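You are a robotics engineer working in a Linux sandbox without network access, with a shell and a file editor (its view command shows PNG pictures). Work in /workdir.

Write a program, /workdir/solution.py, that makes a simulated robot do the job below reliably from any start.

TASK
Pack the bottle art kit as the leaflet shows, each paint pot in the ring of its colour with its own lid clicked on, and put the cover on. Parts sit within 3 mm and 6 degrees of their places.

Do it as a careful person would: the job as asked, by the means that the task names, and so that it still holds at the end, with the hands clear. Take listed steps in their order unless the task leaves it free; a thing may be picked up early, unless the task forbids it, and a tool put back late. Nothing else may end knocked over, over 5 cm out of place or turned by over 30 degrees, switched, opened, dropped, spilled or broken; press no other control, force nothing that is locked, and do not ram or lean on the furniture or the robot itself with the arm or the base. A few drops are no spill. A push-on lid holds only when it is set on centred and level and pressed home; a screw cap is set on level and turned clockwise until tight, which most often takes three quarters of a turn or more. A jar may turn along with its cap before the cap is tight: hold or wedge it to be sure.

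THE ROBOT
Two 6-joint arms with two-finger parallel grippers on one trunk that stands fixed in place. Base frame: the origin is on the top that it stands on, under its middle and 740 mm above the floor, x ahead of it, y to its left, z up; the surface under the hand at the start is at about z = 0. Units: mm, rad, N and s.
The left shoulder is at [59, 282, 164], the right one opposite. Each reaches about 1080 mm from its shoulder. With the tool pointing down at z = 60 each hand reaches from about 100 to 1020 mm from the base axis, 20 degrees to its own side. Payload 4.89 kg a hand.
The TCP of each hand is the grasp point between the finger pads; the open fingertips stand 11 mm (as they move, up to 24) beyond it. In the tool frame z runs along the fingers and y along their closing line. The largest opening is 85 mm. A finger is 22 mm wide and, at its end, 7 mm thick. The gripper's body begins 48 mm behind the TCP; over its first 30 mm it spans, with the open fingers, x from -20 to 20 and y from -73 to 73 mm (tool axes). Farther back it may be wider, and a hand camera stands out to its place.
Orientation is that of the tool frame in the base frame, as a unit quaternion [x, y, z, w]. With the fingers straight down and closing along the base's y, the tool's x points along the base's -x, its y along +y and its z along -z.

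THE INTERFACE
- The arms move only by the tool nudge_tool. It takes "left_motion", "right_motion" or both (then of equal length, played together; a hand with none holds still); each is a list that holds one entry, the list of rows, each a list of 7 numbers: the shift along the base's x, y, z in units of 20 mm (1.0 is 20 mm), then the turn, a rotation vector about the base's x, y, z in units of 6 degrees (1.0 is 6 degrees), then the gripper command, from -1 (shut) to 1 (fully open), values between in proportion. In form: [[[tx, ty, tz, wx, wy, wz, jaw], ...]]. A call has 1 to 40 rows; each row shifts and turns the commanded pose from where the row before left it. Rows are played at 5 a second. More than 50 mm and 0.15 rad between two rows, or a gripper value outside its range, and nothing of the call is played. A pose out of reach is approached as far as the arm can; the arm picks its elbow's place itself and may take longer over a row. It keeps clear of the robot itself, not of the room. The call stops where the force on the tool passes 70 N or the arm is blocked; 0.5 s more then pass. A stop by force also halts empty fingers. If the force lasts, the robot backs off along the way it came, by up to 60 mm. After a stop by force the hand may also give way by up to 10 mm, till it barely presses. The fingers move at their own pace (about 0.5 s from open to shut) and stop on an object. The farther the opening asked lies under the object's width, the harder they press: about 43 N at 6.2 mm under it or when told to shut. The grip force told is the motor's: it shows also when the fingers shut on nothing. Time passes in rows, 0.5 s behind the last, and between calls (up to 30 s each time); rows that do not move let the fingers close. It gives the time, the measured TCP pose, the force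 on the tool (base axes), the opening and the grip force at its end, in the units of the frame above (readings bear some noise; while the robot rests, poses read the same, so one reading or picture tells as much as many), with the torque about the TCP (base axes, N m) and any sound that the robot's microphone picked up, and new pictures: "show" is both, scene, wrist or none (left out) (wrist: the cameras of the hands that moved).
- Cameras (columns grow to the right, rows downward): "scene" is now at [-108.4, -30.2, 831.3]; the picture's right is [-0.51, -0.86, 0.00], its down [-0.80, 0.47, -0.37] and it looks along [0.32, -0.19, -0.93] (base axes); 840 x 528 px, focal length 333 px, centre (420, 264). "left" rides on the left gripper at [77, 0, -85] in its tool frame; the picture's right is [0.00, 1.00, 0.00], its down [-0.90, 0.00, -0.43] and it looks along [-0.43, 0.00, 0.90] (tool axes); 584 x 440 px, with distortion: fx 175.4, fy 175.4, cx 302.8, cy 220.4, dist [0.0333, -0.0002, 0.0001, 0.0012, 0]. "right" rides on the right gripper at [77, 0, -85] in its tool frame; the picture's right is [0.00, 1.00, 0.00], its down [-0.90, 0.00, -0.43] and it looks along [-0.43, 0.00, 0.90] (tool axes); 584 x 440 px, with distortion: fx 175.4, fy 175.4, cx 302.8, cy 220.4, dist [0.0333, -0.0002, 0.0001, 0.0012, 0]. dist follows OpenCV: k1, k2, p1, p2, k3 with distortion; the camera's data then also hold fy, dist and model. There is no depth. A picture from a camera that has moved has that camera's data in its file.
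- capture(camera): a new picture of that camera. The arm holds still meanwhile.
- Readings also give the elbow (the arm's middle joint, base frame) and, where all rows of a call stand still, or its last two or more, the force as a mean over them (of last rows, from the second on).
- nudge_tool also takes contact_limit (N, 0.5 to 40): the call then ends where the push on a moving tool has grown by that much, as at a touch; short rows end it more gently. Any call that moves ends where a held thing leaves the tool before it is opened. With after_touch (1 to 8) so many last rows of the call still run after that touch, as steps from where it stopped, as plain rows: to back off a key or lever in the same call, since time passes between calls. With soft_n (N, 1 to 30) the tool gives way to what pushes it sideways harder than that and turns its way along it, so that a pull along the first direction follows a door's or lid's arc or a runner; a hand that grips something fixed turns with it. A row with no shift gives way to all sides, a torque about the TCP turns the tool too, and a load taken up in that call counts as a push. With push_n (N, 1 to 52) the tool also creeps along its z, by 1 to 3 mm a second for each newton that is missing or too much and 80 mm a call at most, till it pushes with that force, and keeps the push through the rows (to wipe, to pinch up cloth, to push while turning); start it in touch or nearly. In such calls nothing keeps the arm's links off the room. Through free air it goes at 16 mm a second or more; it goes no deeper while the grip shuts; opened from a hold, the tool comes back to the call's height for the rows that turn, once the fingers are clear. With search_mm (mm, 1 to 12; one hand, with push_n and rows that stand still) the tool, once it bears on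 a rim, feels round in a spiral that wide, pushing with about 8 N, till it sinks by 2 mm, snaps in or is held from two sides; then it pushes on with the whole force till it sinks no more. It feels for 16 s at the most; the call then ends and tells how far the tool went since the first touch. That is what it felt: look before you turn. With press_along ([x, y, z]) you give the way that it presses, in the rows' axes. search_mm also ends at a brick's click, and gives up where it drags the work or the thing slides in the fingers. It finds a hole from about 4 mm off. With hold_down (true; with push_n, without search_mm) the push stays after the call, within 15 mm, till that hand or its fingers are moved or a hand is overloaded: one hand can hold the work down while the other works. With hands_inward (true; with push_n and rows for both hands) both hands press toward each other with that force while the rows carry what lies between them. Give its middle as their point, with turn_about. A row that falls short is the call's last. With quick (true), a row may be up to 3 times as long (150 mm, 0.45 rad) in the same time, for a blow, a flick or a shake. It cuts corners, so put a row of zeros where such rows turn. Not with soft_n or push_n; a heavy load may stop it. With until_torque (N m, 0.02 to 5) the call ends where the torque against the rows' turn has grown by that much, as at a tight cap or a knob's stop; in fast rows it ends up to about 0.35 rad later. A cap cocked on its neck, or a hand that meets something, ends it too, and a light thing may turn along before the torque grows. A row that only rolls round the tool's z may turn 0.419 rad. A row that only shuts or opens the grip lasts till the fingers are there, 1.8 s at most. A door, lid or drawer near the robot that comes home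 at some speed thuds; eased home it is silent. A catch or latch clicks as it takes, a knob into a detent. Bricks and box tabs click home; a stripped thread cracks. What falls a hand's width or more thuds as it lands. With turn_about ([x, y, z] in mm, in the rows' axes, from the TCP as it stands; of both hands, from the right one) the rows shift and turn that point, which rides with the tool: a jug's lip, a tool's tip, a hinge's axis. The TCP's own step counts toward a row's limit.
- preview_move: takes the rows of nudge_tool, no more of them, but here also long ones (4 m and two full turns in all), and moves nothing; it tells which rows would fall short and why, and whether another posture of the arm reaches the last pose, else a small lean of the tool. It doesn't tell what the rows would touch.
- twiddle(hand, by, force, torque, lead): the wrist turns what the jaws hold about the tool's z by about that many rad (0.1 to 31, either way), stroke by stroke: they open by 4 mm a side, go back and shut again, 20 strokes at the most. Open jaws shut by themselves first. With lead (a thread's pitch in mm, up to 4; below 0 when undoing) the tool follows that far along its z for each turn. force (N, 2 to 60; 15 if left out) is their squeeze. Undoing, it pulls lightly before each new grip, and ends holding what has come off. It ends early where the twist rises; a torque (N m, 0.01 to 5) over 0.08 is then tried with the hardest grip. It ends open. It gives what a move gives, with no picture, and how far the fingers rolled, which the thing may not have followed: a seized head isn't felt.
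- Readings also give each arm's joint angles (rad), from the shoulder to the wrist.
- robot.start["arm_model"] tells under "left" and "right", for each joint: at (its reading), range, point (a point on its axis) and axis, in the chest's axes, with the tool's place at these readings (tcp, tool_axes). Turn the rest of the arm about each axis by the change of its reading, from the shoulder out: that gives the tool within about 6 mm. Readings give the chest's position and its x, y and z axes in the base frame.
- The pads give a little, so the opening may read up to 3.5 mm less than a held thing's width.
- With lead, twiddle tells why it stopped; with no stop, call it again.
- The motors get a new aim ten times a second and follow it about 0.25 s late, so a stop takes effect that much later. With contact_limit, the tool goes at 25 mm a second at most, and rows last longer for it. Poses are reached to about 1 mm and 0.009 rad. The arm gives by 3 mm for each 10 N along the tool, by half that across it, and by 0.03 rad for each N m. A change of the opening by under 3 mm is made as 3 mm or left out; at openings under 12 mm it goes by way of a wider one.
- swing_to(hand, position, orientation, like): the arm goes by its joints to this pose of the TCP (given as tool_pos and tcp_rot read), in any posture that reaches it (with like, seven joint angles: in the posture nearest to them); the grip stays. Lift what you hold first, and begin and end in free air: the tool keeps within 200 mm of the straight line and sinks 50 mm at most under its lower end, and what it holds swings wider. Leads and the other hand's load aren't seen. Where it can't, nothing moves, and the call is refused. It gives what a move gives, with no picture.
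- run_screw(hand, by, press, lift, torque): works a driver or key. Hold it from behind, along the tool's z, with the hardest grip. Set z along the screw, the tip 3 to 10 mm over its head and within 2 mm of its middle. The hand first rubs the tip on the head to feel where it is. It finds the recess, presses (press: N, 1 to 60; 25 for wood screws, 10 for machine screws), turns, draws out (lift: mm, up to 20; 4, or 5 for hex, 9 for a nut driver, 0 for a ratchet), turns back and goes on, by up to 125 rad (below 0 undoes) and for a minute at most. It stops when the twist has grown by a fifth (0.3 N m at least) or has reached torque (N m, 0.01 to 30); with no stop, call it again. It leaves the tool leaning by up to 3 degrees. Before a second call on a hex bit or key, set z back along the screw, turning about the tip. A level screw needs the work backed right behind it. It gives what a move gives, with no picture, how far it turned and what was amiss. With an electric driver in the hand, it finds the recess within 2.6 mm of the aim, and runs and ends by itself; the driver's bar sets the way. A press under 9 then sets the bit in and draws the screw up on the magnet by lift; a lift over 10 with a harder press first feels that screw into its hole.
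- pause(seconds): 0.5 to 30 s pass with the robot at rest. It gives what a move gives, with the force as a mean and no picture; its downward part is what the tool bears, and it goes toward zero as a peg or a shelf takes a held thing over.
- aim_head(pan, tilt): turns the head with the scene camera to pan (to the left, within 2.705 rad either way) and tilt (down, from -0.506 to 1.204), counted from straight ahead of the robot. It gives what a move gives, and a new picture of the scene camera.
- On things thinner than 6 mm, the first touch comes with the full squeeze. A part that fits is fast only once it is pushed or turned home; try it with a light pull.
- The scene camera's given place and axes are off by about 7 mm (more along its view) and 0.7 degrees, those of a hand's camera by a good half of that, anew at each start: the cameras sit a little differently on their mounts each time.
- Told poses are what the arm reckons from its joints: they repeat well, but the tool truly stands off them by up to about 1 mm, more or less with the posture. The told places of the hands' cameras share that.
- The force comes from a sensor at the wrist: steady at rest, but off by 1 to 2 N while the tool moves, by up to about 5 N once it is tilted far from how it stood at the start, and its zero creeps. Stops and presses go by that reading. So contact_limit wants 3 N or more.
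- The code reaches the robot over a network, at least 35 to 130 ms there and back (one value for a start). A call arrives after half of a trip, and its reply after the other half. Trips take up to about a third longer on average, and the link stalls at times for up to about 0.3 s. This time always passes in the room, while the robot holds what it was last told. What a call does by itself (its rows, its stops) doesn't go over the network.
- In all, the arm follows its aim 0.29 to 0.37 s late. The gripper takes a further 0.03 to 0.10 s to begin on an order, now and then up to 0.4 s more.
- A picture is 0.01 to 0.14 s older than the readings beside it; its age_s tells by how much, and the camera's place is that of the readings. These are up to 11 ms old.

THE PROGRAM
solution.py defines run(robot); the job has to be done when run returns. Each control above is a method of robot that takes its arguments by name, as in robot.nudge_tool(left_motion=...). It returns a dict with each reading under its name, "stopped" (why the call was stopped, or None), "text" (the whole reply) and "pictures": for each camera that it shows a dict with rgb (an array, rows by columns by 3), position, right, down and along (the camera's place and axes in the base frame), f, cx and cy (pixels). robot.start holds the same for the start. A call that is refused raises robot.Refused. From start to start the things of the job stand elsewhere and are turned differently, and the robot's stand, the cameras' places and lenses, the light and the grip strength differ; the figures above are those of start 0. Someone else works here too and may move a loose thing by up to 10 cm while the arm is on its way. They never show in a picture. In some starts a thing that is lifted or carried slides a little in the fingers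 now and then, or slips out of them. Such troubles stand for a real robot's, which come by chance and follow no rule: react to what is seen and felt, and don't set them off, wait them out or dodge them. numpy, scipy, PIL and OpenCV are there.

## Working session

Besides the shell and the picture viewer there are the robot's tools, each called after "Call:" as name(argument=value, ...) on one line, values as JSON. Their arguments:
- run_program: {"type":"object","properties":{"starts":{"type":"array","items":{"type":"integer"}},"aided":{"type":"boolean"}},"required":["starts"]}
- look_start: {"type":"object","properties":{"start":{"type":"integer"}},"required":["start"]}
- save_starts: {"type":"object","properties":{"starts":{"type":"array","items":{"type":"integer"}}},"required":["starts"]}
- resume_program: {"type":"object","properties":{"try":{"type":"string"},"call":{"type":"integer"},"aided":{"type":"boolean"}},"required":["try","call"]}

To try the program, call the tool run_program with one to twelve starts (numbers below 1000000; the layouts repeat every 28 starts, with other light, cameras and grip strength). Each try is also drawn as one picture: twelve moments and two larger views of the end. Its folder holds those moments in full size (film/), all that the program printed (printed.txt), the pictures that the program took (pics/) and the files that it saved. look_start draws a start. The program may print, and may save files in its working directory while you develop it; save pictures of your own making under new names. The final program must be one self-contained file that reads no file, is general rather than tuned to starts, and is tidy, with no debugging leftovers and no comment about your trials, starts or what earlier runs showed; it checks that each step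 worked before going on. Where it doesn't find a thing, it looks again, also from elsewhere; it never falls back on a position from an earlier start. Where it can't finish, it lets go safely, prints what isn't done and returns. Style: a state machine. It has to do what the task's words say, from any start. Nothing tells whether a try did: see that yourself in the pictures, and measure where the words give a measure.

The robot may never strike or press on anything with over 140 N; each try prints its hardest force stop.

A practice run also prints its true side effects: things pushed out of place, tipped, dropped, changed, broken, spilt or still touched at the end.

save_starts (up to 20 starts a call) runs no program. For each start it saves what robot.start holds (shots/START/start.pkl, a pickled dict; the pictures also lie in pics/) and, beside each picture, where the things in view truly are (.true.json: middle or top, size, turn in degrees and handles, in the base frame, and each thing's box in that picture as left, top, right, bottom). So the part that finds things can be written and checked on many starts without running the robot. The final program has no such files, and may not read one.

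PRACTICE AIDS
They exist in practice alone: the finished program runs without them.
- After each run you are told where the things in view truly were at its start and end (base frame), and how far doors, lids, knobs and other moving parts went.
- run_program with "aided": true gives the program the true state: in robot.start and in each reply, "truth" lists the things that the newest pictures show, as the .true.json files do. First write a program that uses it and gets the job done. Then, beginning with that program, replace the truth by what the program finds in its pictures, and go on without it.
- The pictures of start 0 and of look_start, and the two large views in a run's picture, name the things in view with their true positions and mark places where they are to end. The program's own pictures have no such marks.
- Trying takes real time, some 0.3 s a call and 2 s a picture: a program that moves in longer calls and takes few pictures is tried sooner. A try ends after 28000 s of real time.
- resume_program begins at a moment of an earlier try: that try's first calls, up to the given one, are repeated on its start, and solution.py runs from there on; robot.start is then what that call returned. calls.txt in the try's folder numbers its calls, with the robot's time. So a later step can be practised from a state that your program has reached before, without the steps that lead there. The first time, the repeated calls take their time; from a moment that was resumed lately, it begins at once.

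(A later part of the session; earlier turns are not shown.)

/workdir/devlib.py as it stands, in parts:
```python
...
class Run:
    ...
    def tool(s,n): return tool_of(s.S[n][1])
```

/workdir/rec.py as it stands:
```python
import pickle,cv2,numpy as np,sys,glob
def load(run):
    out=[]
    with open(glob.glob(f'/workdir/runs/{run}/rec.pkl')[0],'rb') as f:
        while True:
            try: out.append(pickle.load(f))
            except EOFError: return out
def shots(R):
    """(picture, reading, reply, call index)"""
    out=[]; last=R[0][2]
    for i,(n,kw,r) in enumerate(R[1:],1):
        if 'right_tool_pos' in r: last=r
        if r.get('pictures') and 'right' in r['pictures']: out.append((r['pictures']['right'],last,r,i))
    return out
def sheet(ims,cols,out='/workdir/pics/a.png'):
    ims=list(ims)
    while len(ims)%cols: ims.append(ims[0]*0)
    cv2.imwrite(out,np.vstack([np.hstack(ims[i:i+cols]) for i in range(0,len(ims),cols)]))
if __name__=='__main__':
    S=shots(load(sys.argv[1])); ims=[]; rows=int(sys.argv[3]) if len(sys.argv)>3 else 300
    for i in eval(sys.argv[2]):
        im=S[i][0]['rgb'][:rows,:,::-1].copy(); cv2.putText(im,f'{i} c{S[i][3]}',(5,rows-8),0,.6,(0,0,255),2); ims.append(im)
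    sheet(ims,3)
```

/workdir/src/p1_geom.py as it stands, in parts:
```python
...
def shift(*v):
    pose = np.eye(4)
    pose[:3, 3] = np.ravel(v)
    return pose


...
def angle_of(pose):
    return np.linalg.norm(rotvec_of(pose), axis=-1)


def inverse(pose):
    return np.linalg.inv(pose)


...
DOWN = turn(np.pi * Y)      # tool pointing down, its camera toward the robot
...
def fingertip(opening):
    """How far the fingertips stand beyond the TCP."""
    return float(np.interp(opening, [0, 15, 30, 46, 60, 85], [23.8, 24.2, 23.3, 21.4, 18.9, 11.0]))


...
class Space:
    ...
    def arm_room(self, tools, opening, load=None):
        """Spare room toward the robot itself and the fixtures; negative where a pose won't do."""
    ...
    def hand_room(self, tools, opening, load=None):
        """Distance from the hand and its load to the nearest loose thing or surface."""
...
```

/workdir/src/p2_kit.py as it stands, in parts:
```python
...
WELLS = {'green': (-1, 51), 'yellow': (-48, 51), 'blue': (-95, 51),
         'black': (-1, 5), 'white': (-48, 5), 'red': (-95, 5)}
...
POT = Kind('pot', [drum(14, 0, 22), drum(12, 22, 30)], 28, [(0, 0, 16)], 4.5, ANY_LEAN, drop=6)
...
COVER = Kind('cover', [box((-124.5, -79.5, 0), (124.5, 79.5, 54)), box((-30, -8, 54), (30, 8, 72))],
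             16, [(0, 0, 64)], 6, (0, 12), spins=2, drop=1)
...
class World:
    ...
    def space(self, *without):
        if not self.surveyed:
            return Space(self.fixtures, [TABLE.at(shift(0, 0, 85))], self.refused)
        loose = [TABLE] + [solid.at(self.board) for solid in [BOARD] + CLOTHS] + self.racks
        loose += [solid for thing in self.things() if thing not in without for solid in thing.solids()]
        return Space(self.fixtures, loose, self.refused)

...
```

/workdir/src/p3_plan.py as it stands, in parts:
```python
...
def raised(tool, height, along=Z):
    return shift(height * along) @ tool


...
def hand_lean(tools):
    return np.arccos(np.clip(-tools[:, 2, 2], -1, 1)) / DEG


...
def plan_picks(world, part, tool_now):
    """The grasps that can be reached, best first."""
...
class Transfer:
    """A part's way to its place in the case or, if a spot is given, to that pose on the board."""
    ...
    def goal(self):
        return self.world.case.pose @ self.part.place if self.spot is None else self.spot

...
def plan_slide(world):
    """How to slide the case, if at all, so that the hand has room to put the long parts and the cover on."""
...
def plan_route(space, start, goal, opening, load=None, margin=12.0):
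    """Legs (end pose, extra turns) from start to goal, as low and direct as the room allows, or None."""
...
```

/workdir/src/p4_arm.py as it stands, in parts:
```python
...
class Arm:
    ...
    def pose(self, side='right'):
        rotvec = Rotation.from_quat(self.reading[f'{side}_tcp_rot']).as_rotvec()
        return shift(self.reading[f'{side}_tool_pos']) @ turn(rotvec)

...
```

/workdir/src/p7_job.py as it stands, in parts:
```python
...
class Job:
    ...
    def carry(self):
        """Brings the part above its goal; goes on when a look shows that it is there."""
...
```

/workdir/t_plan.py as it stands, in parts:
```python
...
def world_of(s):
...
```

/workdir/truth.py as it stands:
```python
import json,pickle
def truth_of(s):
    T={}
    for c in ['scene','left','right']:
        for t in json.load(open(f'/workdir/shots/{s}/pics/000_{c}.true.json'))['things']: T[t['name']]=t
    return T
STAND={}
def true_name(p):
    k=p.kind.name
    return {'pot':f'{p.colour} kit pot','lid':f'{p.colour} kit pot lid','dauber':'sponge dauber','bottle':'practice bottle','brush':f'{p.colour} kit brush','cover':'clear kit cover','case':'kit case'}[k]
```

Call:
run_program(starts=[14,22,23,8,24,25,26,27], aided=true)

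```text
start 14: the program ran to its end; ended at 566 s after 334 calls; force stops 0; side effects: none; picture: runs/022_start14/film.png
truly, at the start (base frame, mm): kit case middle [166.0, -158.0, 26.0], turned 88.0 degrees; blue kit pot middle [263.0, 124.0, 24.0], turned 90.0 degrees; yellow kit pot middle [200.0, 26.0, 24.0], turned 101.0 degrees; green kit pot middle [299.0, 13.0, 24.0], turned 150.0 degrees; red kit pot middle [173.0, 134.0, 24.0], turned 10.0 degrees; white kit pot middle [180.0, 221.0, 24.0], turned 42.0 degrees; black kit pot middle [244.0, 209.0, 24.0], turned 82.0 degrees; practice bottle middle [434.0, -15.0, 19.0], turned 98.0 degrees; sponge dauber middle [420.0, -355.0, 29.0], turned -163.0 degrees; purple kit brush middle [272.0, -448.0, 24.0], turned -90.0 degrees; clear kit cover middle [490.0, -515.0, 45.0], turned -5.0 degrees; blue kit pot lid middle [440.0, 75.0, 14.0], turned 58.0 degrees; yellow kit pot lid middle [397.0, -161.0, 14.0], turned -108.0 degrees; green kit pot lid middle [404.0, -93.0, 14.0], turned 35.0 degrees; red kit pot lid middle [512.0, 102.0, 12.0], turned 39.0 degrees; white kit pot lid middle [441.0, 232.0, 14.0], turned 47.0 degrees
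truly, at the end (base frame, mm): kit case middle [164.0, -157.0, 26.0], turned 88.0 degrees; green kit pot middle [112.0, -156.0, 27.0], turned -17.0 degrees; practice bottle middle [146.0, -67.0, 30.0], turned 88.0 degrees; sponge dauber middle [137.0, -115.0, 35.0], turned 120.0 degrees; orange kit brush middle [196.0, -154.0, 43.0], turned 88.0 degrees; purple kit brush middle [222.0, -155.0, 46.0], turned 88.0 degrees; clear kit cover middle [161.0, -157.0, 53.0], turned 88.0 degrees; blue kit pot lid middle [108.0, -251.0, 39.0], turned -109.0 degrees; yellow kit pot lid middle [109.0, -203.0, 39.0], turned -155.0 degrees; green kit pot lid middle [111.0, -156.0, 40.0], turned -56.0 degrees; red kit pot lid middle [154.0, -252.0, 45.0], turned -87.0 degrees; white kit pot lid middle [156.0, -204.0, 45.0], turned 0.0 degrees; black kit pot lid middle [157.0, -157.0, 45.0], turned -106.0 degrees; kit project board middle [337.0, -178.0, 14.0], turned -90.0 degrees
The kit is packed and covered.

start 22: the program ran to its end; ended at 632 s after 356 calls; force stops 0; side effects: none; picture: runs/022_start22/film.png
truly, at the start (base frame, mm): kit case middle [160.0, -211.0, 26.0], turned 7.0 degrees; blue kit pot middle [303.0, 203.0, 24.0], turned -118.0 degrees; yellow kit pot middle [223.0, 91.0, 24.0], turned -51.0 degrees; green kit pot middle [236.0, 195.0, 24.0], turned 114.0 degrees; red kit pot middle [37.0, 115.0, 15.0], turned 70.0 degrees; white kit pot middle [135.0, 91.0, 14.0], turned 89.0 degrees; black kit pot middle [333.0, -6.0, 24.0], turned 59.0 degrees; practice bottle middle [441.0, -175.0, 19.0], turned -126.0 degrees; sponge dauber middle [415.0, -280.0, 29.0], turned 82.0 degrees; purple kit brush middle [273.0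, -447.0, 24.0], turned -90.0 degrees; clear kit cover middle [449.0, -533.0, 45.0], turned -27.0 degrees; blue kit pot lid middle [354.0, 189.0, 14.0], turned 4.0 degrees; yellow kit pot lid middle [488.0, 216.0, 14.0], turned 76.0 degrees; green kit pot lid middle [411.0, 132.0, 14.0], turned -30.0 degrees; red kit pot lid middle [465.0, 146.0, 14.0], turned -160.0 degrees; white kit pot lid middle [468.0, -58.0, 14.0], turned 46.0 degrees
truly, at the end (base frame, mm): kit case middle [160.0, -210.0, 26.0], turned 7.0 degrees; yellow kit pot middle [107.0, -164.0, 29.0], turned 14.0 degrees; green kit pot middle [153.0, -159.0, 32.0], turned -152.0 degrees; white kit pot middle [112.0, -210.0, 29.0], turned 137.0 degrees; black kit pot middle [159.0, -204.0, 33.0], turned -89.0 degrees; practice bottle middle [247.0, -179.0, 38.0], turned 6.0 degrees; sponge dauber middle [199.0, -177.0, 40.0], turned -123.0 degrees; orange kit brush middle [167.0, -244.0, 40.0], turned 7.0 degrees; purple kit brush middle [171.0, -269.0, 40.0], turned 7.0 degrees; clear kit cover middle [449.0, -533.0, 45.0], turned -27.0 degrees; blue kit pot lid middle [60.0, -170.0, 39.0], turned 86.0 degrees; yellow kit pot lid middle [106.0, -164.0, 42.0], turned 128.0 degrees; green kit pot lid middle [153.0, -159.0, 45.0], turned -128.0 degrees; red kit pot lid middle [65.0, -215.0, 39.0], turned 146.0 degrees; white kit pot lid middle [111.0, -210.0, 42.0], turned -38.0 degrees; black kit pot lid middle [158.0, -204.0, 45.0], turned 130.0 degrees
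Cannot go on: the hand has no room to take the clear cover to its place.
Not done: clear cover.

start 23: the program ran to its end; ended at 600 s after 349 calls; force stops 1, the hardest at 70 N; side effects: none; picture: runs/022_start23/film.png
truly, at the start (base frame, mm): kit case middle [167.0, -201.0, 26.0], turned -8.0 degrees; blue kit pot middle [299.0, 5.0, 24.0], turned -105.0 degrees; yellow kit pot middle [67.0, 47.0, 15.0], turned 171.0 degrees; green kit pot middle [247.0, 210.0, 24.0], turned 23.0 degrees; red kit pot middle [178.0, 34.0, 24.0], turned 9.0 degrees; white kit pot middle [60.0, 121.0, 15.0], turned -151.0 degrees; black kit pot middle [112.0, -67.0, 15.0], turned 88.0 degrees; practice bottle middle [422.0, -118.0, 19.0], turned -82.0 degrees; sponge dauber middle [411.0, -273.0, 29.0], turned -118.0 degrees; purple kit brush middle [273.0, -447.0, 24.0], turned -90.0 degrees; clear kit cover middle [407.0, -477.0, 45.0], turned 90.0 degrees; blue kit pot lid middle [475.0, 85.0, 14.0], turned -79.0 degrees; yellow kit pot lid middle [468.0, 144.0, 14.0], turned -159.0 degrees; green kit pot lid middle [386.0, 223.0, 14.0], turned 16.0 degrees; red kit pot lid middle [377.0, 93.0, 14.0], turned -162.0 degrees; white kit pot lid middle [457.0, 217.0, 14.0], turned -76.0 degrees
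truly, at the end (base frame, mm): kit case middle [167.0, -200.0, 26.0], turned -8.0 degrees; blue kit pot middle [80.0, -136.0, 27.0], turned 6.0 degrees; practice bottle middle [258.0, -191.0, 39.0], turned -8.0 degrees; sponge dauber middle [212.0, -178.0, 41.0], turned 70.0 degrees; orange kit brush middle [165.0, -235.0, 40.0], turned -8.0 degrees; purple kit brush middle [163.0, -260.0, 40.0], turned -8.0 degrees; clear kit cover middle [165.0, -201.0, 54.0], turned 172.0 degrees; blue kit pot lid middle [79.0, -136.0, 40.0], turned -42.0 degrees; yellow kit pot lid middle [125.0, -142.0, 43.0], turned -46.0 degrees; green kit pot lid middle [171.0, -150.0, 46.0], turned -111.0 degrees; red kit pot lid middle [73.0, -182.0, 39.0], turned 145.0 degrees; white kit pot lid middle [119.0, -188.0, 43.0], turned -130.0 degrees; black kit pot lid middle [165.0, -194.0, 46.0], turned 125.0 degrees; kit project board middle [337.0, -178.0, 14.0], turned -90.0 degrees
Setback: no way is free for the purple brush.
Setback: no way is free for the purple brush.
The kit is packed and covered.

start 8: the program ran to its end; ended at 668 s after 423 calls; force stops 0; side effects: none; picture: runs/022_start8/film.png
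truly, at the start (base frame, mm): kit case middle [262.0, 22.0, 26.0], turned -90.0 degrees; blue kit pot middle [302.0, 277.0, 24.0], turned 150.0 degrees; yellow kit pot middle [53.0, 264.0, 15.0], turned 18.0 degrees; green kit pot middle [108.0, 113.0, 15.0], turned 40.0 degrees; red kit pot middle [1.0, 179.0, 15.0], turned 77.0 degrees; black kit pot middle [238.0, 327.0, 24.0], turned -115.0 degrees; practice bottle middle [444.0, 71.0, 19.0], turned -149.0 degrees; sponge dauber middle [381.0, -75.0, 29.0], turned -80.0 degrees; orange kit brush middle [222.0, -248.0, 24.0], turned -90.0 degrees; purple kit brush middle [272.0, -248.0, 24.0], turned -90.0 degrees; clear kit cover middle [494.0, -316.0, 45.0], turned 8.0 degrees; blue kit pot lid middle [363.0, 314.0, 14.0], turned 82.0 degrees; yellow kit pot lid middle [500.0, 349.0, 14.0], turned 167.0 degrees; green kit pot lid middle [427.0, 155.0, 14.0], turned 14.0 degrees; red kit pot lid middle [436.0, 352.0, 14.0], turned 83.0 degrees; white kit pot lid middle [422.0, 277.0, 14.0], turned -90.0 degrees
truly, at the end (base frame, mm): kit case middle [263.0, 23.0, 26.0], turned -90.0 degrees; blue kit pot middle [314.0, 118.0, 33.0], turned -166.0 degrees; black kit pot middle [268.0, 25.0, 33.0], turned 79.0 degrees; practice bottle middle [283.0, -67.0, 33.0], turned -90.0 degrees; sponge dauber middle [291.0, -20.0, 38.0], turned 83.0 degrees; orange kit brush middle [229.0, 18.0, 40.0], turned -90.0 degrees; purple kit brush middle [202.0, 18.0, 40.0], turned -90.0 degrees; clear kit cover middle [263.0, 23.0, 54.0], turned 90.0 degrees; blue kit pot lid middle [314.0, 118.0, 46.0], turned 127.0 degrees; yellow kit pot lid middle [314.0, 71.0, 46.0], turned -133.0 degrees; green kit pot lid middle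 [314.0, 24.0, 46.0], turned -105.0 degrees; red kit pot lid middle [268.0, 119.0, 46.0], turned 38.0 degrees; white kit pot lid middle [268.0, 72.0, 46.0], turned -118.0 degrees; black kit pot lid middle [268.0, 25.0, 46.0], turned 23.0 degrees; kit project board middle [337.0, 22.0, 14.0], turned -90.0 degrees; art kit leaflet middle [607.0, 22.0, 133.0], turned -90.0 degrees
Setback: the white pot has shifted between the fingers.
The kit is packed and covered.

start 24: the program ran to its end; ended at 591 s after 371 calls; force stops 0; side effects: none; picture: runs/022_start24/film.png
truly, at the start (base frame, mm): kit case middle [262.0, -178.0, 26.0], turned -90.0 degrees; blue kit pot middle [231.0, 61.0, 24.0], turned -103.0 degrees; yellow kit pot middle [66.0, -107.0, 15.0], turned 156.0 degrees; green kit pot middle [287.0, 123.0, 24.0], turned -22.0 degrees; red kit pot middle [123.0, 37.0, 15.0], turned 168.0 degrees; white kit pot middle [193.0, 194.0, 24.0], turned -48.0 degrees; black kit pot middle [297.0, 200.0, 24.0], turned -99.0 degrees; practice bottle middle [432.0, -110.0, 19.0], turned 124.0 degrees; sponge dauber middle [405.0, -201.0, 29.0], turned 99.0 degrees; orange kit brush middle [222.0, -448.0, 24.0], turned -90.0 degrees; purple kit brush middle [272.0, -448.0, 24.0], turned -90.0 degrees; clear kit cover middle [417.0, -458.0, 45.0], turned -90.0 degrees; blue kit pot lid middle [467.0, 95.0, 14.0], turned 91.0 degrees; yellow kit pot lid middle [356.0, 220.0, 14.0], turned 149.0 degrees; green kit pot lid middle [362.0, 28.0, 14.0], turned -10.0 degrees; red kit pot lid middle [456.0, -3.0, 14.0], turned -110.0 degrees
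truly, at the end (base frame, mm): kit case middle [262.0, -178.0, 26.0], turned -90.0 degrees; practice bottle middle [283.0, -268.0, 33.0], turned -90.0 degrees; sponge dauber middle [290.0, -220.0, 38.0], turned -95.0 degrees; orange kit brush middle [228.0, -183.0, 40.0], turned -90.0 degrees; purple kit brush middle [202.0, -182.0, 40.0], turned -90.0 degrees; clear kit cover middle [263.0, -178.0, 54.0], turned -90.0 degrees; blue kit pot lid middle [314.0, -82.0, 46.0], turned 136.0 degrees; yellow kit pot lid middle [314.0, -129.0, 46.0], turned 179.0 degrees; green kit pot lid middle [314.0, -177.0, 46.0], turned -130.0 degrees; red kit pot lid middle [268.0, -83.0, 46.0], turned -125.0 degrees; white kit pot lid middle [268.0, -130.0, 46.0], turned -135.0 degrees; black kit pot lid middle [268.0, -177.0, 46.0], turned 68.0 degrees; kit project board middle [337.0, -178.0, 14.0], turned -90.0 degrees; art kit leaflet middle [613.0, -222.0, 133.0], turned -91.0 degrees
Setback: the white lid has shifted between the fingers.
Setback: the clear cover slipped out of the fingers.
The kit is packed and covered.

start 25: the program ran to its end; ended at 568 s after 368 calls; force stops 0; side effects: none; picture: runs/022_start25/film.png
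truly, at the start (base frame, mm): kit case middle [262.0, -78.0, 26.0], turned -90.0 degrees; blue kit pot middle [326.0, 182.0, 24.0], turned -82.0 degrees; yellow kit pot middle [-8.0, 112.0, 15.0], turned 1.0 degrees; green kit pot middle [246.0, 192.0, 24.0], turned -162.0 degrees; red kit pot middle [185.0, 260.0, 24.0], turned 167.0 degrees; white kit pot middle [201.0, 326.0, 24.0], turned 131.0 degrees; black kit pot middle [249.0, 268.0, 24.0], turned -57.0 degrees; practice bottle middle [446.0, 25.0, 19.0], turned 0.0 degrees; sponge dauber middle [457.0, -107.0, 29.0], turned -176.0 degrees; orange kit brush middle [222.0, -348.0, 24.0], turned -90.0 degrees; purple kit brush middle [272.0, -348.0, 24.0], turned -90.0 degrees; clear kit cover middle [417.0, -358.0, 45.0], turned -90.0 degrees; blue kit pot lid middle [399.0, -77.0, 14.0], turned -63.0 degrees; yellow kit pot lid middle [514.0, 241.0, 11.0], turned -118.0 degrees; green kit pot lid middle [374.0, 165.0, 14.0], turned 165.0 degrees; red kit pot lid middle [381.0, 337.0, 14.0], turned -66.0 degrees
truly, at the end (base frame, mm): kit case middle [263.0, -77.0, 26.0], turned -90.0 degrees; blue kit pot middle [314.0, 18.0, 33.0], turned -38.0 degrees; practice bottle middle [283.0, -167.0, 33.0], turned -90.0 degrees; sponge dauber middle [291.0, -119.0, 38.0], turned 2.0 degrees; orange kit brush middle [229.0, -82.0, 40.0], turned -90.0 degrees; purple kit brush middle [202.0, -82.0, 40.0], turned -90.0 degrees; clear kit cover middle [263.0, -78.0, 54.0], turned -90.0 degrees; blue kit pot lid middle [314.0, 18.0, 46.0], turned -33.0 degrees; yellow kit pot lid middle [314.0, -29.0, 46.0], turned -75.0 degrees; green kit pot lid middle [314.0, -76.0, 46.0], turned 44.0 degrees; red kit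 pot lid middle [268.0, 18.0, 46.0], turned -126.0 degrees; white kit pot lid middle [268.0, -29.0, 46.0], turned -46.0 degrees; black kit pot lid middle [268.0, -75.0, 46.0], turned 57.0 degrees; kit project board middle [337.0, -78.0, 14.0], turned -90.0 degrees; art kit leaflet middle [622.0, -85.0, 133.0], turned -92.0 degrees
Setback: the load has moved in the fingers.
Setback: the clear cover slipped out of the fingers.
The kit is packed and covered.

start 26: the program ran to its end; ended at 576 s after 354 calls; force stops 0; side effects: none; picture: runs/022_start26/film.png
truly, at the start (base frame, mm): kit case middle [190.0, -164.0, 26.0], turned -1.0 degrees; blue kit pot middle [239.0, 223.0, 24.0], turned -2.0 degrees; yellow kit pot middle [90.0, 58.0, 15.0], turned 149.0 degrees; green kit pot middle [284.0, 277.0, 24.0], turned 134.0 degrees; red kit pot middle [216.0, 127.0, 24.0], turned 139.0 degrees; white kit pot middle [181.0, 187.0, 24.0], turned -104.0 degrees; black kit pot middle [277.0, 127.0, 24.0], turned 29.0 degrees; practice bottle middle [490.0, 235.0, 19.0], turned 178.0 degrees; sponge dauber middle [456.0, -170.0, 29.0], turned -82.0 degrees; orange kit brush middle [222.0, -347.0, 24.0], turned -90.0 degrees; purple kit brush middle [272.0, -347.0, 24.0], turned -90.0 degrees; clear kit cover middle [417.0, -358.0, 45.0], turned -90.0 degrees; blue kit pot lid middle [469.0, 94.0, 14.0], turned 105.0 degrees; yellow kit pot lid middle [357.0, 266.0, 14.0], turned -140.0 degrees; green kit pot lid middle [472.0, -30.0, 14.0], turned -2.0 degrees; red kit pot lid middle [419.0, -15.0, 14.0], turned 176.0 degrees
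truly, at the end (base frame, mm): kit case middle [191.0, -163.0, 26.0], turned -1.0 degrees; green kit pot middle [192.0, -112.0, 33.0], turned -138.0 degrees; black kit pot middle [191.0, -158.0, 33.0], turned -168.0 degrees; practice bottle middle [282.0, -145.0, 33.0], turned -1.0 degrees; sponge dauber middle [234.0, -136.0, 38.0], turned 142.0 degrees; orange kit brush middle [195.0, -198.0, 40.0], turned -1.0 degrees; purple kit brush middle [194.0, -224.0, 40.0], turned -1.0 degrees; clear kit cover middle [192.0, -163.0, 54.0], turned -1.0 degrees; blue kit pot lid middle [98.0, -110.0, 46.0], turned -103.0 degrees; yellow kit pot lid middle [145.0, -111.0, 46.0], turned -97.0 degrees; green kit pot lid middle [192.0, -112.0, 46.0], turned 27.0 degrees; red kit pot lid middle [97.0, -156.0, 46.0], turned 99.0 degrees; white kit pot lid middle [144.0, -157.0, 46.0], turned -72.0 degrees; black kit pot lid middle [191.0, -158.0, 46.0], turned 55.0 degrees; kit project board middle [337.0, -78.0, 14.0], turned -90.0 degrees; art kit leaflet middle [618.0, -79.0, 133.0], turned -92.0 degrees
The kit is packed and covered.

start 27: the program ran to its end; ended at 630 s after 376 calls; force stops 0; side effects: none; picture: runs/022_start27/film.png
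truly, at the start (base frame, mm): kit case middle [262.0, -78.0, 26.0], turned -90.0 degrees; blue kit pot middle [302.0, 189.0, 24.0], turned -57.0 degrees; yellow kit pot middle [28.0, 80.0, 15.0], turned -63.0 degrees; green kit pot middle [243.0, 83.0, 24.0], turned 78.0 degrees; red kit pot middle [222.0, 272.0, 24.0], turned 107.0 degrees; black kit pot middle [307.0, 92.0, 24.0], turned 175.0 degrees; practice bottle middle [389.0, 45.0, 19.0], turned -1.0 degrees; sponge dauber middle [421.0, -273.0, 29.0], turned 42.0 degrees; orange kit brush middle [222.0, -348.0, 24.0], turned -90.0 degrees; purple kit brush middle [272.0, -348.0, 24.0], turned -90.0 degrees; clear kit cover middle [442.0, -407.0, 45.0], turned 178.0 degrees; blue kit pot lid middle [359.0, 299.0, 14.0], turned -63.0 degrees; yellow kit pot lid middle [493.0, 255.0, 14.0], turned 80.0 degrees; green kit pot lid middle [456.0, 313.0, 14.0], turned 101.0 degrees; red kit pot lid middle [452.0, 74.0, 14.0], turned 169.0 degrees; white kit pot lid middle [405.0, 192.0, 14.0], turned 138.0 degrees
truly, at the end (base frame, mm): kit case middle [262.0, -77.0, 26.0], turned -90.0 degrees; practice bottle middle [283.0, -167.0, 33.0], turned -89.0 degrees; sponge dauber middle [291.0, -119.0, 38.0], turned -139.0 degrees; orange kit brush middle [228.0, -82.0, 40.0], turned -90.0 degrees; purple kit brush middle [203.0, -82.0, 40.0], turned -90.0 degrees; clear kit cover middle [262.0, -77.0, 54.0], turned -90.0 degrees; blue kit pot lid middle [314.0, 19.0, 46.0], turned 27.0 degrees; yellow kit pot lid middle [314.0, -30.0, 46.0], turned 81.0 degrees; green kit pot lid middle [314.0, -76.0, 46.0], turned -32.0 degrees; red kit pot lid middle [268.0, 18.0, 46.0], turned 155.0 degrees; white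 kit pot lid middle [268.0, -28.0, 46.0], turned 108.0 degrees; black kit pot lid middle [267.0, -76.0, 46.0], turned -56.0 degrees; kit project board middle [337.0, -78.0, 14.0], turned -90.0 degrees; art kit leaflet middle [619.0, -54.0, 133.0], turned -87.0 degrees
Setback: the fingers did not close on the green pot.
The kit is packed and covered.
```

```bash
cd /workdir; echo == 22; grep -v "  case\|  held" runs/022_start22/log.txt | cut -c1-230 | sed -n '20,26p'; grep -v "  case\|  held" runs/022_start22/log.txt | cut -c1-230 | tail -28; echo == 23; grep -n -E "call .* F .* w [0-9.]+ .+ \[|SETBACK|SHORT" runs/022_start23/log.txt | grep -v "contact\|heard\|touch" | cut -c1-250
```

```text
== 22
CHOOSE green pot 39 58 [364.95, -14.19, 3.89]
CHOOSE green pot 39 58 [364.95, -14.19, 3.89]
CHOOSE green pot 39 58 [364.95, -14.19, 3.89]
  plan green pot cost 0.01 lean [0.0] open 46 spot None
  look 41 True 0.81 98.06 [0.14, 0.46, -0.01] [236.57, 195.77, 24.25] T[236, 195, 24] y114 t0
  hold 0.81 89.82 [-0.4, 0.06, -0.09, 0.02, -0.19, 0.0]
  grip 44 27.5 [0.23, -0.26, 1.43] [0.2, 0.3, 0.1]
  audit green lid 0.69 116.13 [0.41, 0.26, -0.59, -0.21, 0.08, -0.0]
  audit yellow lid 0.75 103.25 [0.06, 0.58, -0.7, -0.06, -0.12, 0.0]
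  audit blue lid 0.64 90.39 [0.07, 0.17, 0.55, -0.15, -0.08, -0.0]
  audit black lid 0.62 107.71 [0.01, 0.48, -0.06, -0.16, 0.13, -0.0]
  audit white lid 0.89 99.09 [-0.03, 0.23, 0.43, 0.01, 0.09, 0.0]
  audit red lid 0.72 91.56 [0.03, 0.66, 0.72, 0.03, -0.02, -0.0]
  audit sponge dauber 0.98 71.17 [0.34, 0.06, -0.82, -0.08, -0.27, 0.0]
  audit white bottle 0.92 143.63 [-0.33, 0.22, 0.5, 0.13, -0.05, -0.08]
  audit purple brush 0.97 205.28 [-0.4, 0.07, 0.16, -0.0, -0.02, 0.09]
  audit orange brush 1.0 220.86 [-0.58, 0.04, 0.2, -0.0, 0.04, 0.18]
CHOOSE green lid 338 586 [0.66, -0.12, 0.35]
CHOOSE yellow lid 338 586 [0.84, -0.18, 0.21]
CHOOSE blue lid 338 586 [0.82, -0.97, 0.16]
CHOOSE black lid 338 586 [0.85, -0.3, 0.24]
CHOOSE white lid 338 586 [0.72, -0.51, 0.26]
CHOOSE red lid 338 586 [1.13, -1.26, 0.1]
CHOOSE sponge dauber 338 586 [0.76, 0.49, 0.43]
CHOOSE white bottle 338 586 [0.31, 1.97, 0.55]
CHOOSE purple brush 338 586 [0.75, 0.03, 0.28]
CHOOSE orange brush 338 586 [0.8, 0.38, 0.2]
CHOOSE clear cover 338 586 [433.58, -27.62, 34.33]
LOST clear cover
found clear cover 0.81 0.74 [449.76, -533.49, 45.29] tilt 0.26 False T[449, -533, 45] y-27 t0
CHOOSE clear cover 347 610 [433.97, -27.34, 34.4]
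LOST clear cover
found clear cover 0.8 0.64 [449.7, -533.46, 45.44] tilt 0.0 False T[449, -533, 45] y-27 t0
CHOOSE clear cover 355 624 [433.91, -27.18, 34.42]
STUCK 355 the hand has no room to take the clear cover to its place
== 23
85:  call 95 [170.0, -150.7, 67.2] F [-0.3, 0.3, 1.2] w 30.8 stopped in row 12 (right hand): the force on the tool changed by as much as was asked; the []
90:  call 100 [169.7, -150.5, 76.5] F [-0.5, 0.5, 0.9] w 0.0 stopped in row 6 (right hand): the force on the tool changed by as much as was asked; the  []
107:  call 115 [122.8, -142.5, 64.1] F [-0.2, 0.6, 1.9] w 31.3 stopped in row 12 (right hand): the force on the tool changed by as much as was asked; the []
112:  call 120 [122.6, -143.5, 73.1] F [0.1, -0.4, 0.9] w 0.0 stopped in row 6 (right hand): the force on the tool changed by as much as was asked; the  []
130:  call 136 [77.3, -136.8, 60.4] F [0.0, 0.1, 2.3] w 31.3 stopped in row 11 (right hand): the force on the tool changed by as much as was asked; the []
135:  call 141 [77.3, -137.0, 69.9] F [1.1, -0.1, 1.1] w 0.0 stopped in row 6 (right hand): the force on the tool changed by as much as was asked; the  []
207:  call 202 [163.8, -195.0, 67.1] F [-0.7, 0.1, 1.4] w 31.3 stopped in row 12 (right hand): the force on the tool changed by as much as was asked; the []
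212:  call 207 [163.5, -194.8, 76.2] F [-0.1, 0.0, 1.2] w 0.0 stopped in row 7 (right hand): the force on the tool changed by as much as was asked; the  []
234:  call 228 [118.2, -188.8, 72.8] F [-0.3, 0.8, 1.6] w 0.0 stopped in row 7 (right hand): the force on the tool changed by as much as was asked; the  []
252:  call 245 [70.8, -182.5, 60.4] F [0.0, 0.1, 0.9] w 31.3 stopped in row 12 (right hand): the force on the tool changed by as much as was asked; the []
257:  call 250 [69.6, -182.1, 69.6] F [0.2, 0.1, 1.4] w 0.0 stopped in row 7 (right hand): the force on the tool changed by as much as was asked; the  []
307:SETBACK 293 no way is free for the purple brush
308:SETBACK 293 no way is free for the purple brush
311:  call 296 [293.4, -73.7, 35.0] F [-0.3, -0.4, 0.1] w 9.5 stopped in row 14 (right hand): the force on the tool changed by as much as was asked; the []
324:  call 310 [158.0, -254.0, 60.1] F [0.5, -0.2, 0.4] w 10.0 stopped in row 13 (right hand): the force on the tool changed by as much as was asked; the []
384:  call 344 [160.7, -201.1, 102.4] F [0.0, 0.5, -0.5] w 16.0 stopped in row 15 (right hand): the force on the tool changed by as much as was asked; the []
```

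```bash
cd /workdir && awk '/CHOOSE purple brush/{f=1} f' runs/022_start23/log.txt | grep -v "  case" | cut -c1-250 | head -60
```

```text
CHOOSE purple brush 284 484 [216.63, -24.04, 81.85]
  plan purple brush cost 5.78 lean [15.08] open 28 spot None
  look 286 True 0.92 138.44 [0.58, 0.14, -0.47] [272.68, -447.91, 24.32] T[273, -447, 24] y-90 t9
  hold 0.91 104.32 [0.1, 0.19, -0.13, -0.04, -0.03, 0.58]
  grip 289 10.0 [-0.78, -0.36, -0.28] [-0.3, 0.4, 1.4]
  held 0.32 46.93 | loose 0.92 [0.69, -0.1, -0.89, 0.03, 4.07, -0.51] SLID
  load 293 [159.23, -260.83, 80.99] T[159, -261, 81] y-9 t23 off [1.33, 39.66, 3.93]
SETBACK 293 no way is free for the purple brush
SETBACK 293 no way is free for the purple brush
  held 0.93 46.78 | loose 0.93 [-0.13, -0.02, 0.06, -0.0, -0.01, 0.01] 
  load 295 [294.7, -73.55, 54.49] T[294, -74, 54] y0 t8 off [228.74, 4.58, 8.71]
  call 296 [293.4, -73.7, 35.0] F [-0.3, -0.4, 0.1] w 9.5 stopped in row 14 (right hand): the force on the tool changed by as much as was asked; the []
  check 299 True 0.98 131.11 [0.04, 0.37, -0.15, 0.03, -0.59, 0.55] [227.83, -35.01, 8.99] T[295, -73, 14] y0 t9 T[167, -200, 26] y-8 t4
CHOOSE purple brush 299 521 [227.83, -35.01, 8.99]
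  plan purple brush cost 4.02 lean [0.59] open 28 spot None
  look 301 True 1.0 130.32 [0.2, -0.17, -0.21] [295.16, -73.23, 14.61] T[295, -73, 14] y0 t9
  hold 0.76 103.94 [-0.18, -0.03, 0.31, 0.0, 0.08, 0.2]
  grip 304 10.0 [0.49, 0.0, 0.06] [-0.1, 0.2, 1.0]
  held 0.97 46.54 | loose 0.97 [0.0, -0.02, -0.04, 0.0, -0.02, 0.01] 
  load 307 [160.26, -259.52, 80.84] T[160, -259, 81] y-8 t23 off [0.68, 39.44, 0.11]
  held 0.97 46.54 | loose 0.97 [0.01, 0.01, -0.02, -0.0, -0.0, 0.01] 
  load 309 [161.96, -260.02, 53.04] T[161, -260, 53] y-8 t23 off [0.19, 12.37, 0.16]
  call 310 [158.0, -254.0, 60.1] F [0.5, -0.2, 0.4] w 10.0 stopped in row 13 (right hand): the force on the tool changed by as much as was asked; the []
  held 0.96 43.11 | loose 0.96 [0.01, 0.0, -0.01, 0.0, 0.01, -0.0] 
  load 311 [163.4, -260.12, 40.26] T[163, -260, 40] y-8 t23 off [0.21, -0.58, 0.49]
  INSERT purple brush 0 drop 0.0 force [0.5, -0.2, 0.4] [0.21, -0.58, 0.49]
  check 314 True 0.93 91.73 [0.46, 0.67, -0.18, 0.0, -0.17, -0.05] [0.81, -0.18, 0.18] T[163, -260, 40] y-8 t27 T[167, -200, 26] y-8 t4
CHOOSE purple brush 314 541 [0.81, -0.18, 0.18]
CHOOSE orange brush 314 541 [220.09, -21.08, 82.16]
  plan orange brush cost 3.87 lean [14.91] open 28 spot None
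  look 316 True 0.94 133.61 [0.44, -0.18, -0.28] [222.25, -448.05, 24.45] T[222, -447, 24] y-90 t9
  hold 0.84 102.44 [-0.02, 0.06, -0.34, -0.0, -0.25, 0.34]
  grip 319 10.0 [-0.7, -0.96, 0.4] [-0.7, -0.3, 0.4]
  held 0.55 44.18 | loose 0.94 [-0.15, -0.09, 1.01, 0.0, 0.8, -0.07] SLID
  load 322 [163.99, -235.18, 80.82] T[163, -235, 81] y-8 t13 off [0.8, 39.16, 1.03]
  held 0.96 46.81 | loose 0.96 [0.04, 0.01, -0.02, 0.0, -0.0, 0.03] 
  load 324 [165.4, -234.63, 51.84] T[165, -234, 53] y-8 t13 off [0.14, 10.62, 0.34]
  held 0.97 43.31 | loose 0.97 [0.09, 0.0, -0.03, 0.0, -0.02, -0.05] 
  load 326 [166.31, -234.03, 40.68] T[166, -234, 41] y-8 t13 off [0.16, -0.61, 0.28]
  INSERT orange brush 0 drop 0.0 force [0.4, 0.1, -0.1] [0.16, -0.61, 0.28]
  check 329 True 1.0 91.93 [-0.28, -0.48, 0.01, 0.0, -0.17, 0.19] [0.56, 0.01, 0.25] T[165, -235, 40] y-8 t5 T[167, -200, 26] y-8 t4
CHOOSE orange brush 329 565 [0.56, 0.01, 0.25]
CHOOSE clear cover 329 565 [367.27, -27.93, 82.47]
  audit green lid 0.58 120.73 [0.09, 0.36, -0.44, -0.16, 0.11, -0.0]
  audit yellow lid 0.74 57.73 [-0.09, 0.26, -0.37, 0.07, 0.05, 0.0]
  audit blue lid 0.57 65.14 [-0.07, 0.14, 0.73, -0.19, -0.17, -0.0]
  audit black lid 0.72 113.25 [-0.01, -0.03, -0.39, 0.12, 0.01, -0.0]
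  audit white lid 0.85 53.23 [-0.14, 0.17, -2.21, -0.05, -0.07, 0.0]
  audit red lid 0.59 62.02 [-0.13, -0.47, 0.92, 0.19, -0.12, -0.0]
  audit sponge dauber 0.97 69.54 [0.45, -0.02, -0.98, -0.17, -0.09, 0.0]
  audit white bottle 0.96 223.11 [-0.24, 0.54, -0.4, 0.17, 1.87, 0.15]
  audit purple brush 0.88 218.26 [-0.03, -0.11, -0.36, 0.0, 0.45, 0.17]
  audit orange brush 0.98 209.82 [0.19, -0.39, -0.47, 0.0, 0.72, -0.12]
CHOOSE green lid 333 569 [0.46, -1.11, 0.23]
CHOOSE yellow lid 333 569 [0.64, -0.51, 0.18]
CHOOSE blue lid 333 569 [0.8, -0.29, 0.23]
CHOOSE black lid 333 569 [0.33, -1.16, 0.08]
CHOOSE white lid 333 569 [0.46, -2.88, 0.25]
CHOOSE red lid 333 569 [0.21, -0.87, 0.16]
CHOOSE sponge dauber 333 569 [0.69, 0.09, 0.34]
```

```bash
cd /workdir && python3 - <<'E'
from devlib import *
R=load('022_start23')
for i,(name,kw,r) in enumerate(R):
    s=r.get('stopped')
    if s and 'changed by as much' not in s:
        print(i,name,{k:v for k,v in kw.items() if 'motion' not in k},s[:300],r['right_tool_pos'],r['right_ft_force'])
        for j in range(i-3,i+3):
            print('   ',j,R[j][0],{k:(v if 'motion' not in k else len(v[0])) for k,v in R[j][1].items()},R[j][2]['right_tool_pos'],R[j][2]['right_ft_force'],R[j][2]['right_gripper_width'])
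E
grep -n "push" runs/022_start{14,22,23}/log.txt | cut -c1-150
```

```text
101 nudge_tool {'push_n': 18, 'press_along': [0.07046321299369686, 0.004390110903770462, -0.9975047180544347]} stopped in row 4 (right hand): the force on the tool passed its limit at 70 N (the readings are from after the stop); the commanded pose is now the measured one [171.0, -149.5, 75.6] [-0.7, 0.1, 1.4]
    98 nudge_tool {'right_motion': 2} [168.6, -150.6, 81.9] [0.5, -0.1, -0.2] 35.5
    99 nudge_tool {'right_motion': 1} [168.7, -150.7, 81.8] [0.5, 0.0, 0.0] 0.0
    100 nudge_tool {'right_motion': 6, 'contact_limit': 4.0} [169.7, -150.5, 76.5] [-0.5, 0.5, 0.9] 0.0
    101 nudge_tool {'right_motion': 6, 'push_n': 18, 'press_along': [0.07046321299369686, 0.004390110903770462, -0.9975047180544347]} [171.0, -149.5, 75.6] [-0.7, 0.1, 1.4] 0.0
    102 nudge_tool {'right_motion': 6, 'contact_limit': 40} [171.0, -149.8, 86.6] [0.3, -0.3, -0.9] 0.0
    103 nudge_tool {'right_motion': 3} [167.7, -149.8, 122.0] [0.0, 0.0, 0.1] 49.1
runs/022_start14/log.txt:91:  push 18 [-1.8, -2.5, 17.2] [0.24, 0.96, -0.48]
runs/022_start14/log.txt:93:  push 32 [-6.1, -3.3, 30.3] [0.94, 0.76, -1.58]
runs/022_start14/log.txt:115:  push 18 [-1.5, -2.7, 14.7] [0.32, 1.05, -1.51]
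runs/022_start14/log.txt:137:  push 18 [-2.1, -0.7, 17.5] [0.75, 1.38, -1.58]
runs/022_start14/log.txt:212:  push 18 [-3.2, -1.3, 16.7] [0.85, 0.96, -0.36]
runs/022_start14/log.txt:214:  push 32 [-4.9, -4.5, 29.8] [1.15, 1.26, -1.76]
runs/022_start14/log.txt:235:  push 18 [-4.5, -2.3, 18.8] [1.97, 0.84, -0.24]
runs/022_start14/log.txt:237:  push 32 [-6.5, -3.3, 31.6] [1.87, 0.64, -1.64]
runs/022_start14/log.txt:258:  push 18 [-2.0, -0.4, 18.1] [2.35, 0.36, -0.65]
runs/022_start14/log.txt:260:  push 32 [-4.8, -1.9, 31.6] [2.75, 0.46, -1.85]
runs/022_start22/log.txt:93:  push 18 [-2.8, -1.8, 17.3] [0.61, 1.0, -1.41]
runs/022_start22/log.txt:114:  push 18 [-2.2, -0.9, 17.0] [0.9, 0.55, -0.04]
runs/022_start22/log.txt:116:  push 32 [-3.7, -4.0, 31.9] [1.2, 1.45, -1.44]
runs/022_start22/log.txt:138:  push 18 [-3.0, -0.4, 16.4] [0.84, 0.86, -1.37]
runs/022_start22/log.txt:227:  push 18 [-3.6, -0.5, 17.1] [1.39, 0.66, -0.32]
runs/022_start22/log.txt:229:  push 32 [-7.8, -4.0, 31.5] [1.59, 0.86, -1.62]
runs/022_start22/log.txt:251:  push 18 [-4.1, -1.5, 17.4] [0.58, 1.09, -1.73]
runs/022_start22/log.txt:272:  push 18 [-4.6, -2.5, 17.8] [1.0, 0.69, -0.73]
runs/022_start22/log.txt:274:  push 32 [-7.6, -8.4, 32.1] [0.8, 0.99, -2.03]
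runs/022_start23/log.txt:92:  push 18 [-0.7, 0.1, 1.4] [1.74, 0.96, -1.29]
runs/022_start23/log.txt:113:  push 18 [-2.6, -1.7, 17.5] [0.9, 1.04, -1.18]
runs/022_start23/log.txt:115:  push 32 [-4.4, -5.9, 31.5] [1.3, 0.84, -2.28]
runs/022_start23/log.txt:136:  push 18 [-1.4, -0.9, 17.4] [1.37, 1.25, -1.84]
runs/022_start23/log.txt:138:  push 32 [-3.6, -5.0, 30.8] [1.27, 1.75, -2.94]
runs/022_start23/log.txt:213:  push 18 [-2.1, 0.1, 17.6] [1.22, 0.6, -1.23]
runs/022_start23/log.txt:215:  push 32 [-3.0, -1.5, 29.5] [2.42, 1.2, -2.43]
runs/022_start23/log.txt:235:  push 18 [-2.9, -1.0, 18.7] [1.38, 0.78, -0.81]
runs/022_start23/log.txt:237:  push 32 [-6.2, -3.8, 30.5] [1.48, 1.08, -2.31]
runs/022_start23/log.txt:259:  push 18 [-2.2, -1.4, 17.9] [-0.32, 1.09, -2.63]
```

```bash
cd /workdir && cat > t27.py <<'E'
from devlib import *
r=Run('022_start22'); n=max(r.D)
w=world_of(r.D[n]); p=w.parts[-1]
if p.pose is None: p.pose=world_of(r.D[337 if 337 in r.D else max(m for m in r.D if m<339)]).parts[-1].pose
print(w.case.pose.round(2)); print('first',world_of(r.D[41]).case.pose[:3,3], [ (n,world_of(d).case.pose[:3,3].round(1).tolist()) for n,d in r.D.items() if 38<n<60])
picks=plan_picks(w,p,r.tool(n)); print(len(picks),[round(k.cost,1) for k in picks[:10]])
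T=Transfer(w,p)
for g in COVER.grasps[::1]:
    tools=np.array([T.goal()@s@g for s in COVER.spins]); held=inverse(g); sp=w.space(p)
    print(hand_lean(tools).round(),[sp.arm_room(shift(h*w.case.pose[:3,2])@tools,21,carry(held,COVER.skin)).round() for h in (0,18,55)], sp.arm_room(tools,21).round())
print(plan_slide(w))
w0=world_of(r.D[41]); print('slide at the start',plan_slide(w0))
E
python3 t27.py; python3 t_plan.py 0 "[22,23,6,11]"
```

```text
[[   0.99   -0.12   -0.07  160.91]
 [   0.12    0.99   -0.   -209.97]
 [   0.07   -0.01    1.     29.78]
 [   0.      0.      0.      1.  ]]
first [ 160.42 -210.73   29.82] [(39, [159.4, -217.8, 30.0]), (41, [160.4, -210.7, 29.8]), (44, [160.4, -210.7, 29.8]), (47, [160.4, -210.7, 29.8]), (49, [160.3, -210.6, 30.1]), (51, [160.4, -210.4, 30.0]), (54, [160.0, -210.4, 30.0]), (56, [160.4, -210.6, 30.3]), (59, [160.4, -210.6, 30.3])]
12 [np.float64(0.6), np.float64(1.1), np.float64(2.6), np.float64(2.6), np.float64(3.1), np.float64(3.1), np.float64(4.6), np.float64(5.1), np.float64(6.6), np.float64(6.6)]
[4. 4.] [array([17., 29.]), array([22., 26.]), array([-3., -3.])] [17. 29.]
[4. 4.] [array([29., 17.]), array([26., 22.]), array([-3., -3.])] [29. 17.]
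[4. 4.] [array([18., 31.]), array([23., 26.]), array([-3., -3.])] [18. 31.]
[4. 4.] [array([31., 18.]), array([26., 23.]), array([-3., -3.])] [31. 18.]
[ 8. 16.] [array([28., -3.]), array([19., 12.]), array([-12.,  13.])] [28. -3.]
[16.  8.] [array([-3., 28.]), array([12., 19.]), array([ 13., -12.])] [-3. 28.]
[ 8. 16.] [array([30., -1.]), array([19., 14.]), array([-12.,  13.])] [30. -1.]
[16.  8.] [array([-1., 30.]), array([14., 19.]), array([ 13., -12.])] [-1. 30.]
[16.  8.] [array([-3., 36.]), array([12., 19.]), array([ 13., -12.])] [-3. 56.]
[ 8. 16.] [array([36., -3.]), array([19., 12.]), array([-12.,  13.])] [56. -3.]
[16.  8.] [array([-1., 36.]), array([14., 19.]), array([ 13., -12.])] [-1. 57.]
[ 8. 16.] [array([36., -1.]), array([19., 14.]), array([-12.,  13.])] [57. -1.]
[20.  0.  0.]
slide at the start [20.  0.  0.]
22 22s SLIDE [20.  0.  0.] | whip l0/0 o18 c8/3 [135.  91.  14.]->[296.  48.  23.] | whip l60/29 o18 c12/4 | clec l0/4 o18 c0/3 R2
23 17s purb l15/18 o18 c6/3
6 14s clec l0/0 o18 c0/4 [ 370. -369.   45.]->[ 397. -372.   45.] | orab l30/15 o10 c6/2
11 16s redp l0/0 o18 c8/2 [148.  70.  14.]->[305.  36.  23.] | redp l45/45 o18 c8/5 [305.  36.  23.]->[295.  16.  24.]
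```

```bash
cd /workdir && cat > t27.py <<'E'
from devlib import *
r=Run('022_start22'); n=41
w=world_of(r.D[n]); step=plan_slide(w); now=r.tool(39)
tips = [w.case.pose @ shift(*WELLS['black'], -8) @ spin @ DOWN @ shift(0, 0, -fingertip(0)) for spin in POT.spins]
tips = np.array(sorted(tips, key=lambda tool: angle_of(tool @ inverse(now))))
sp=w.space()
print(sp.arm_room(tips,0).round(), sp.arm_room(shift(step)@tips,0).round(), sp.arm_room(shift(0,0,55)@tips,0).round())
print(now.round(2), sp.arm_room(now[None],85), sp.hand_room(now[None],85))
for t in tips[:4]: print(sp.hand_room(raised(t,55)[None],85), sp.arm_room(raised(t,55)[None],85), plan_route(sp,now,raised(t,55),85) is not None)
E
python3 t27.py
```

```text
[   -8.    -8.    -8.    -8.    -8.    -8.    -8.    -8. -1000.    -8.    -8.    -8.    -8.    -8.    -8.    -8.    -8.    -8.    -8.    -8.    -8.    -8.    -8.    -8.] [   -3.    -3.    -3.    -3.    -3.    -3.    -3.    -3. -1000.    -3. -1000.    -3.    -3.    -3.    -3.    -3.    -3.    -3.    -3.    -3.    -3.    -3.    -3.    -3.] [   33.    30.    33.    29.    33.    33.    33.    33. -1000.    33.    33.    23.    33.    14.    33.    13.    33.    20.    33.    33.    29.    33.    30.    33.]
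[[  -0.14    0.99    0.    150.  ]
 [   0.99    0.14    0.   -180.5 ]
 [   0.      0.     -1.    124.8 ]
 [   0.      0.      0.      1.  ]] [60.25] [60.]
[48.62] [32.53] True
[46.69] [29.99] True
[46.77] [32.53] True
[46.67] [29.3] True
```

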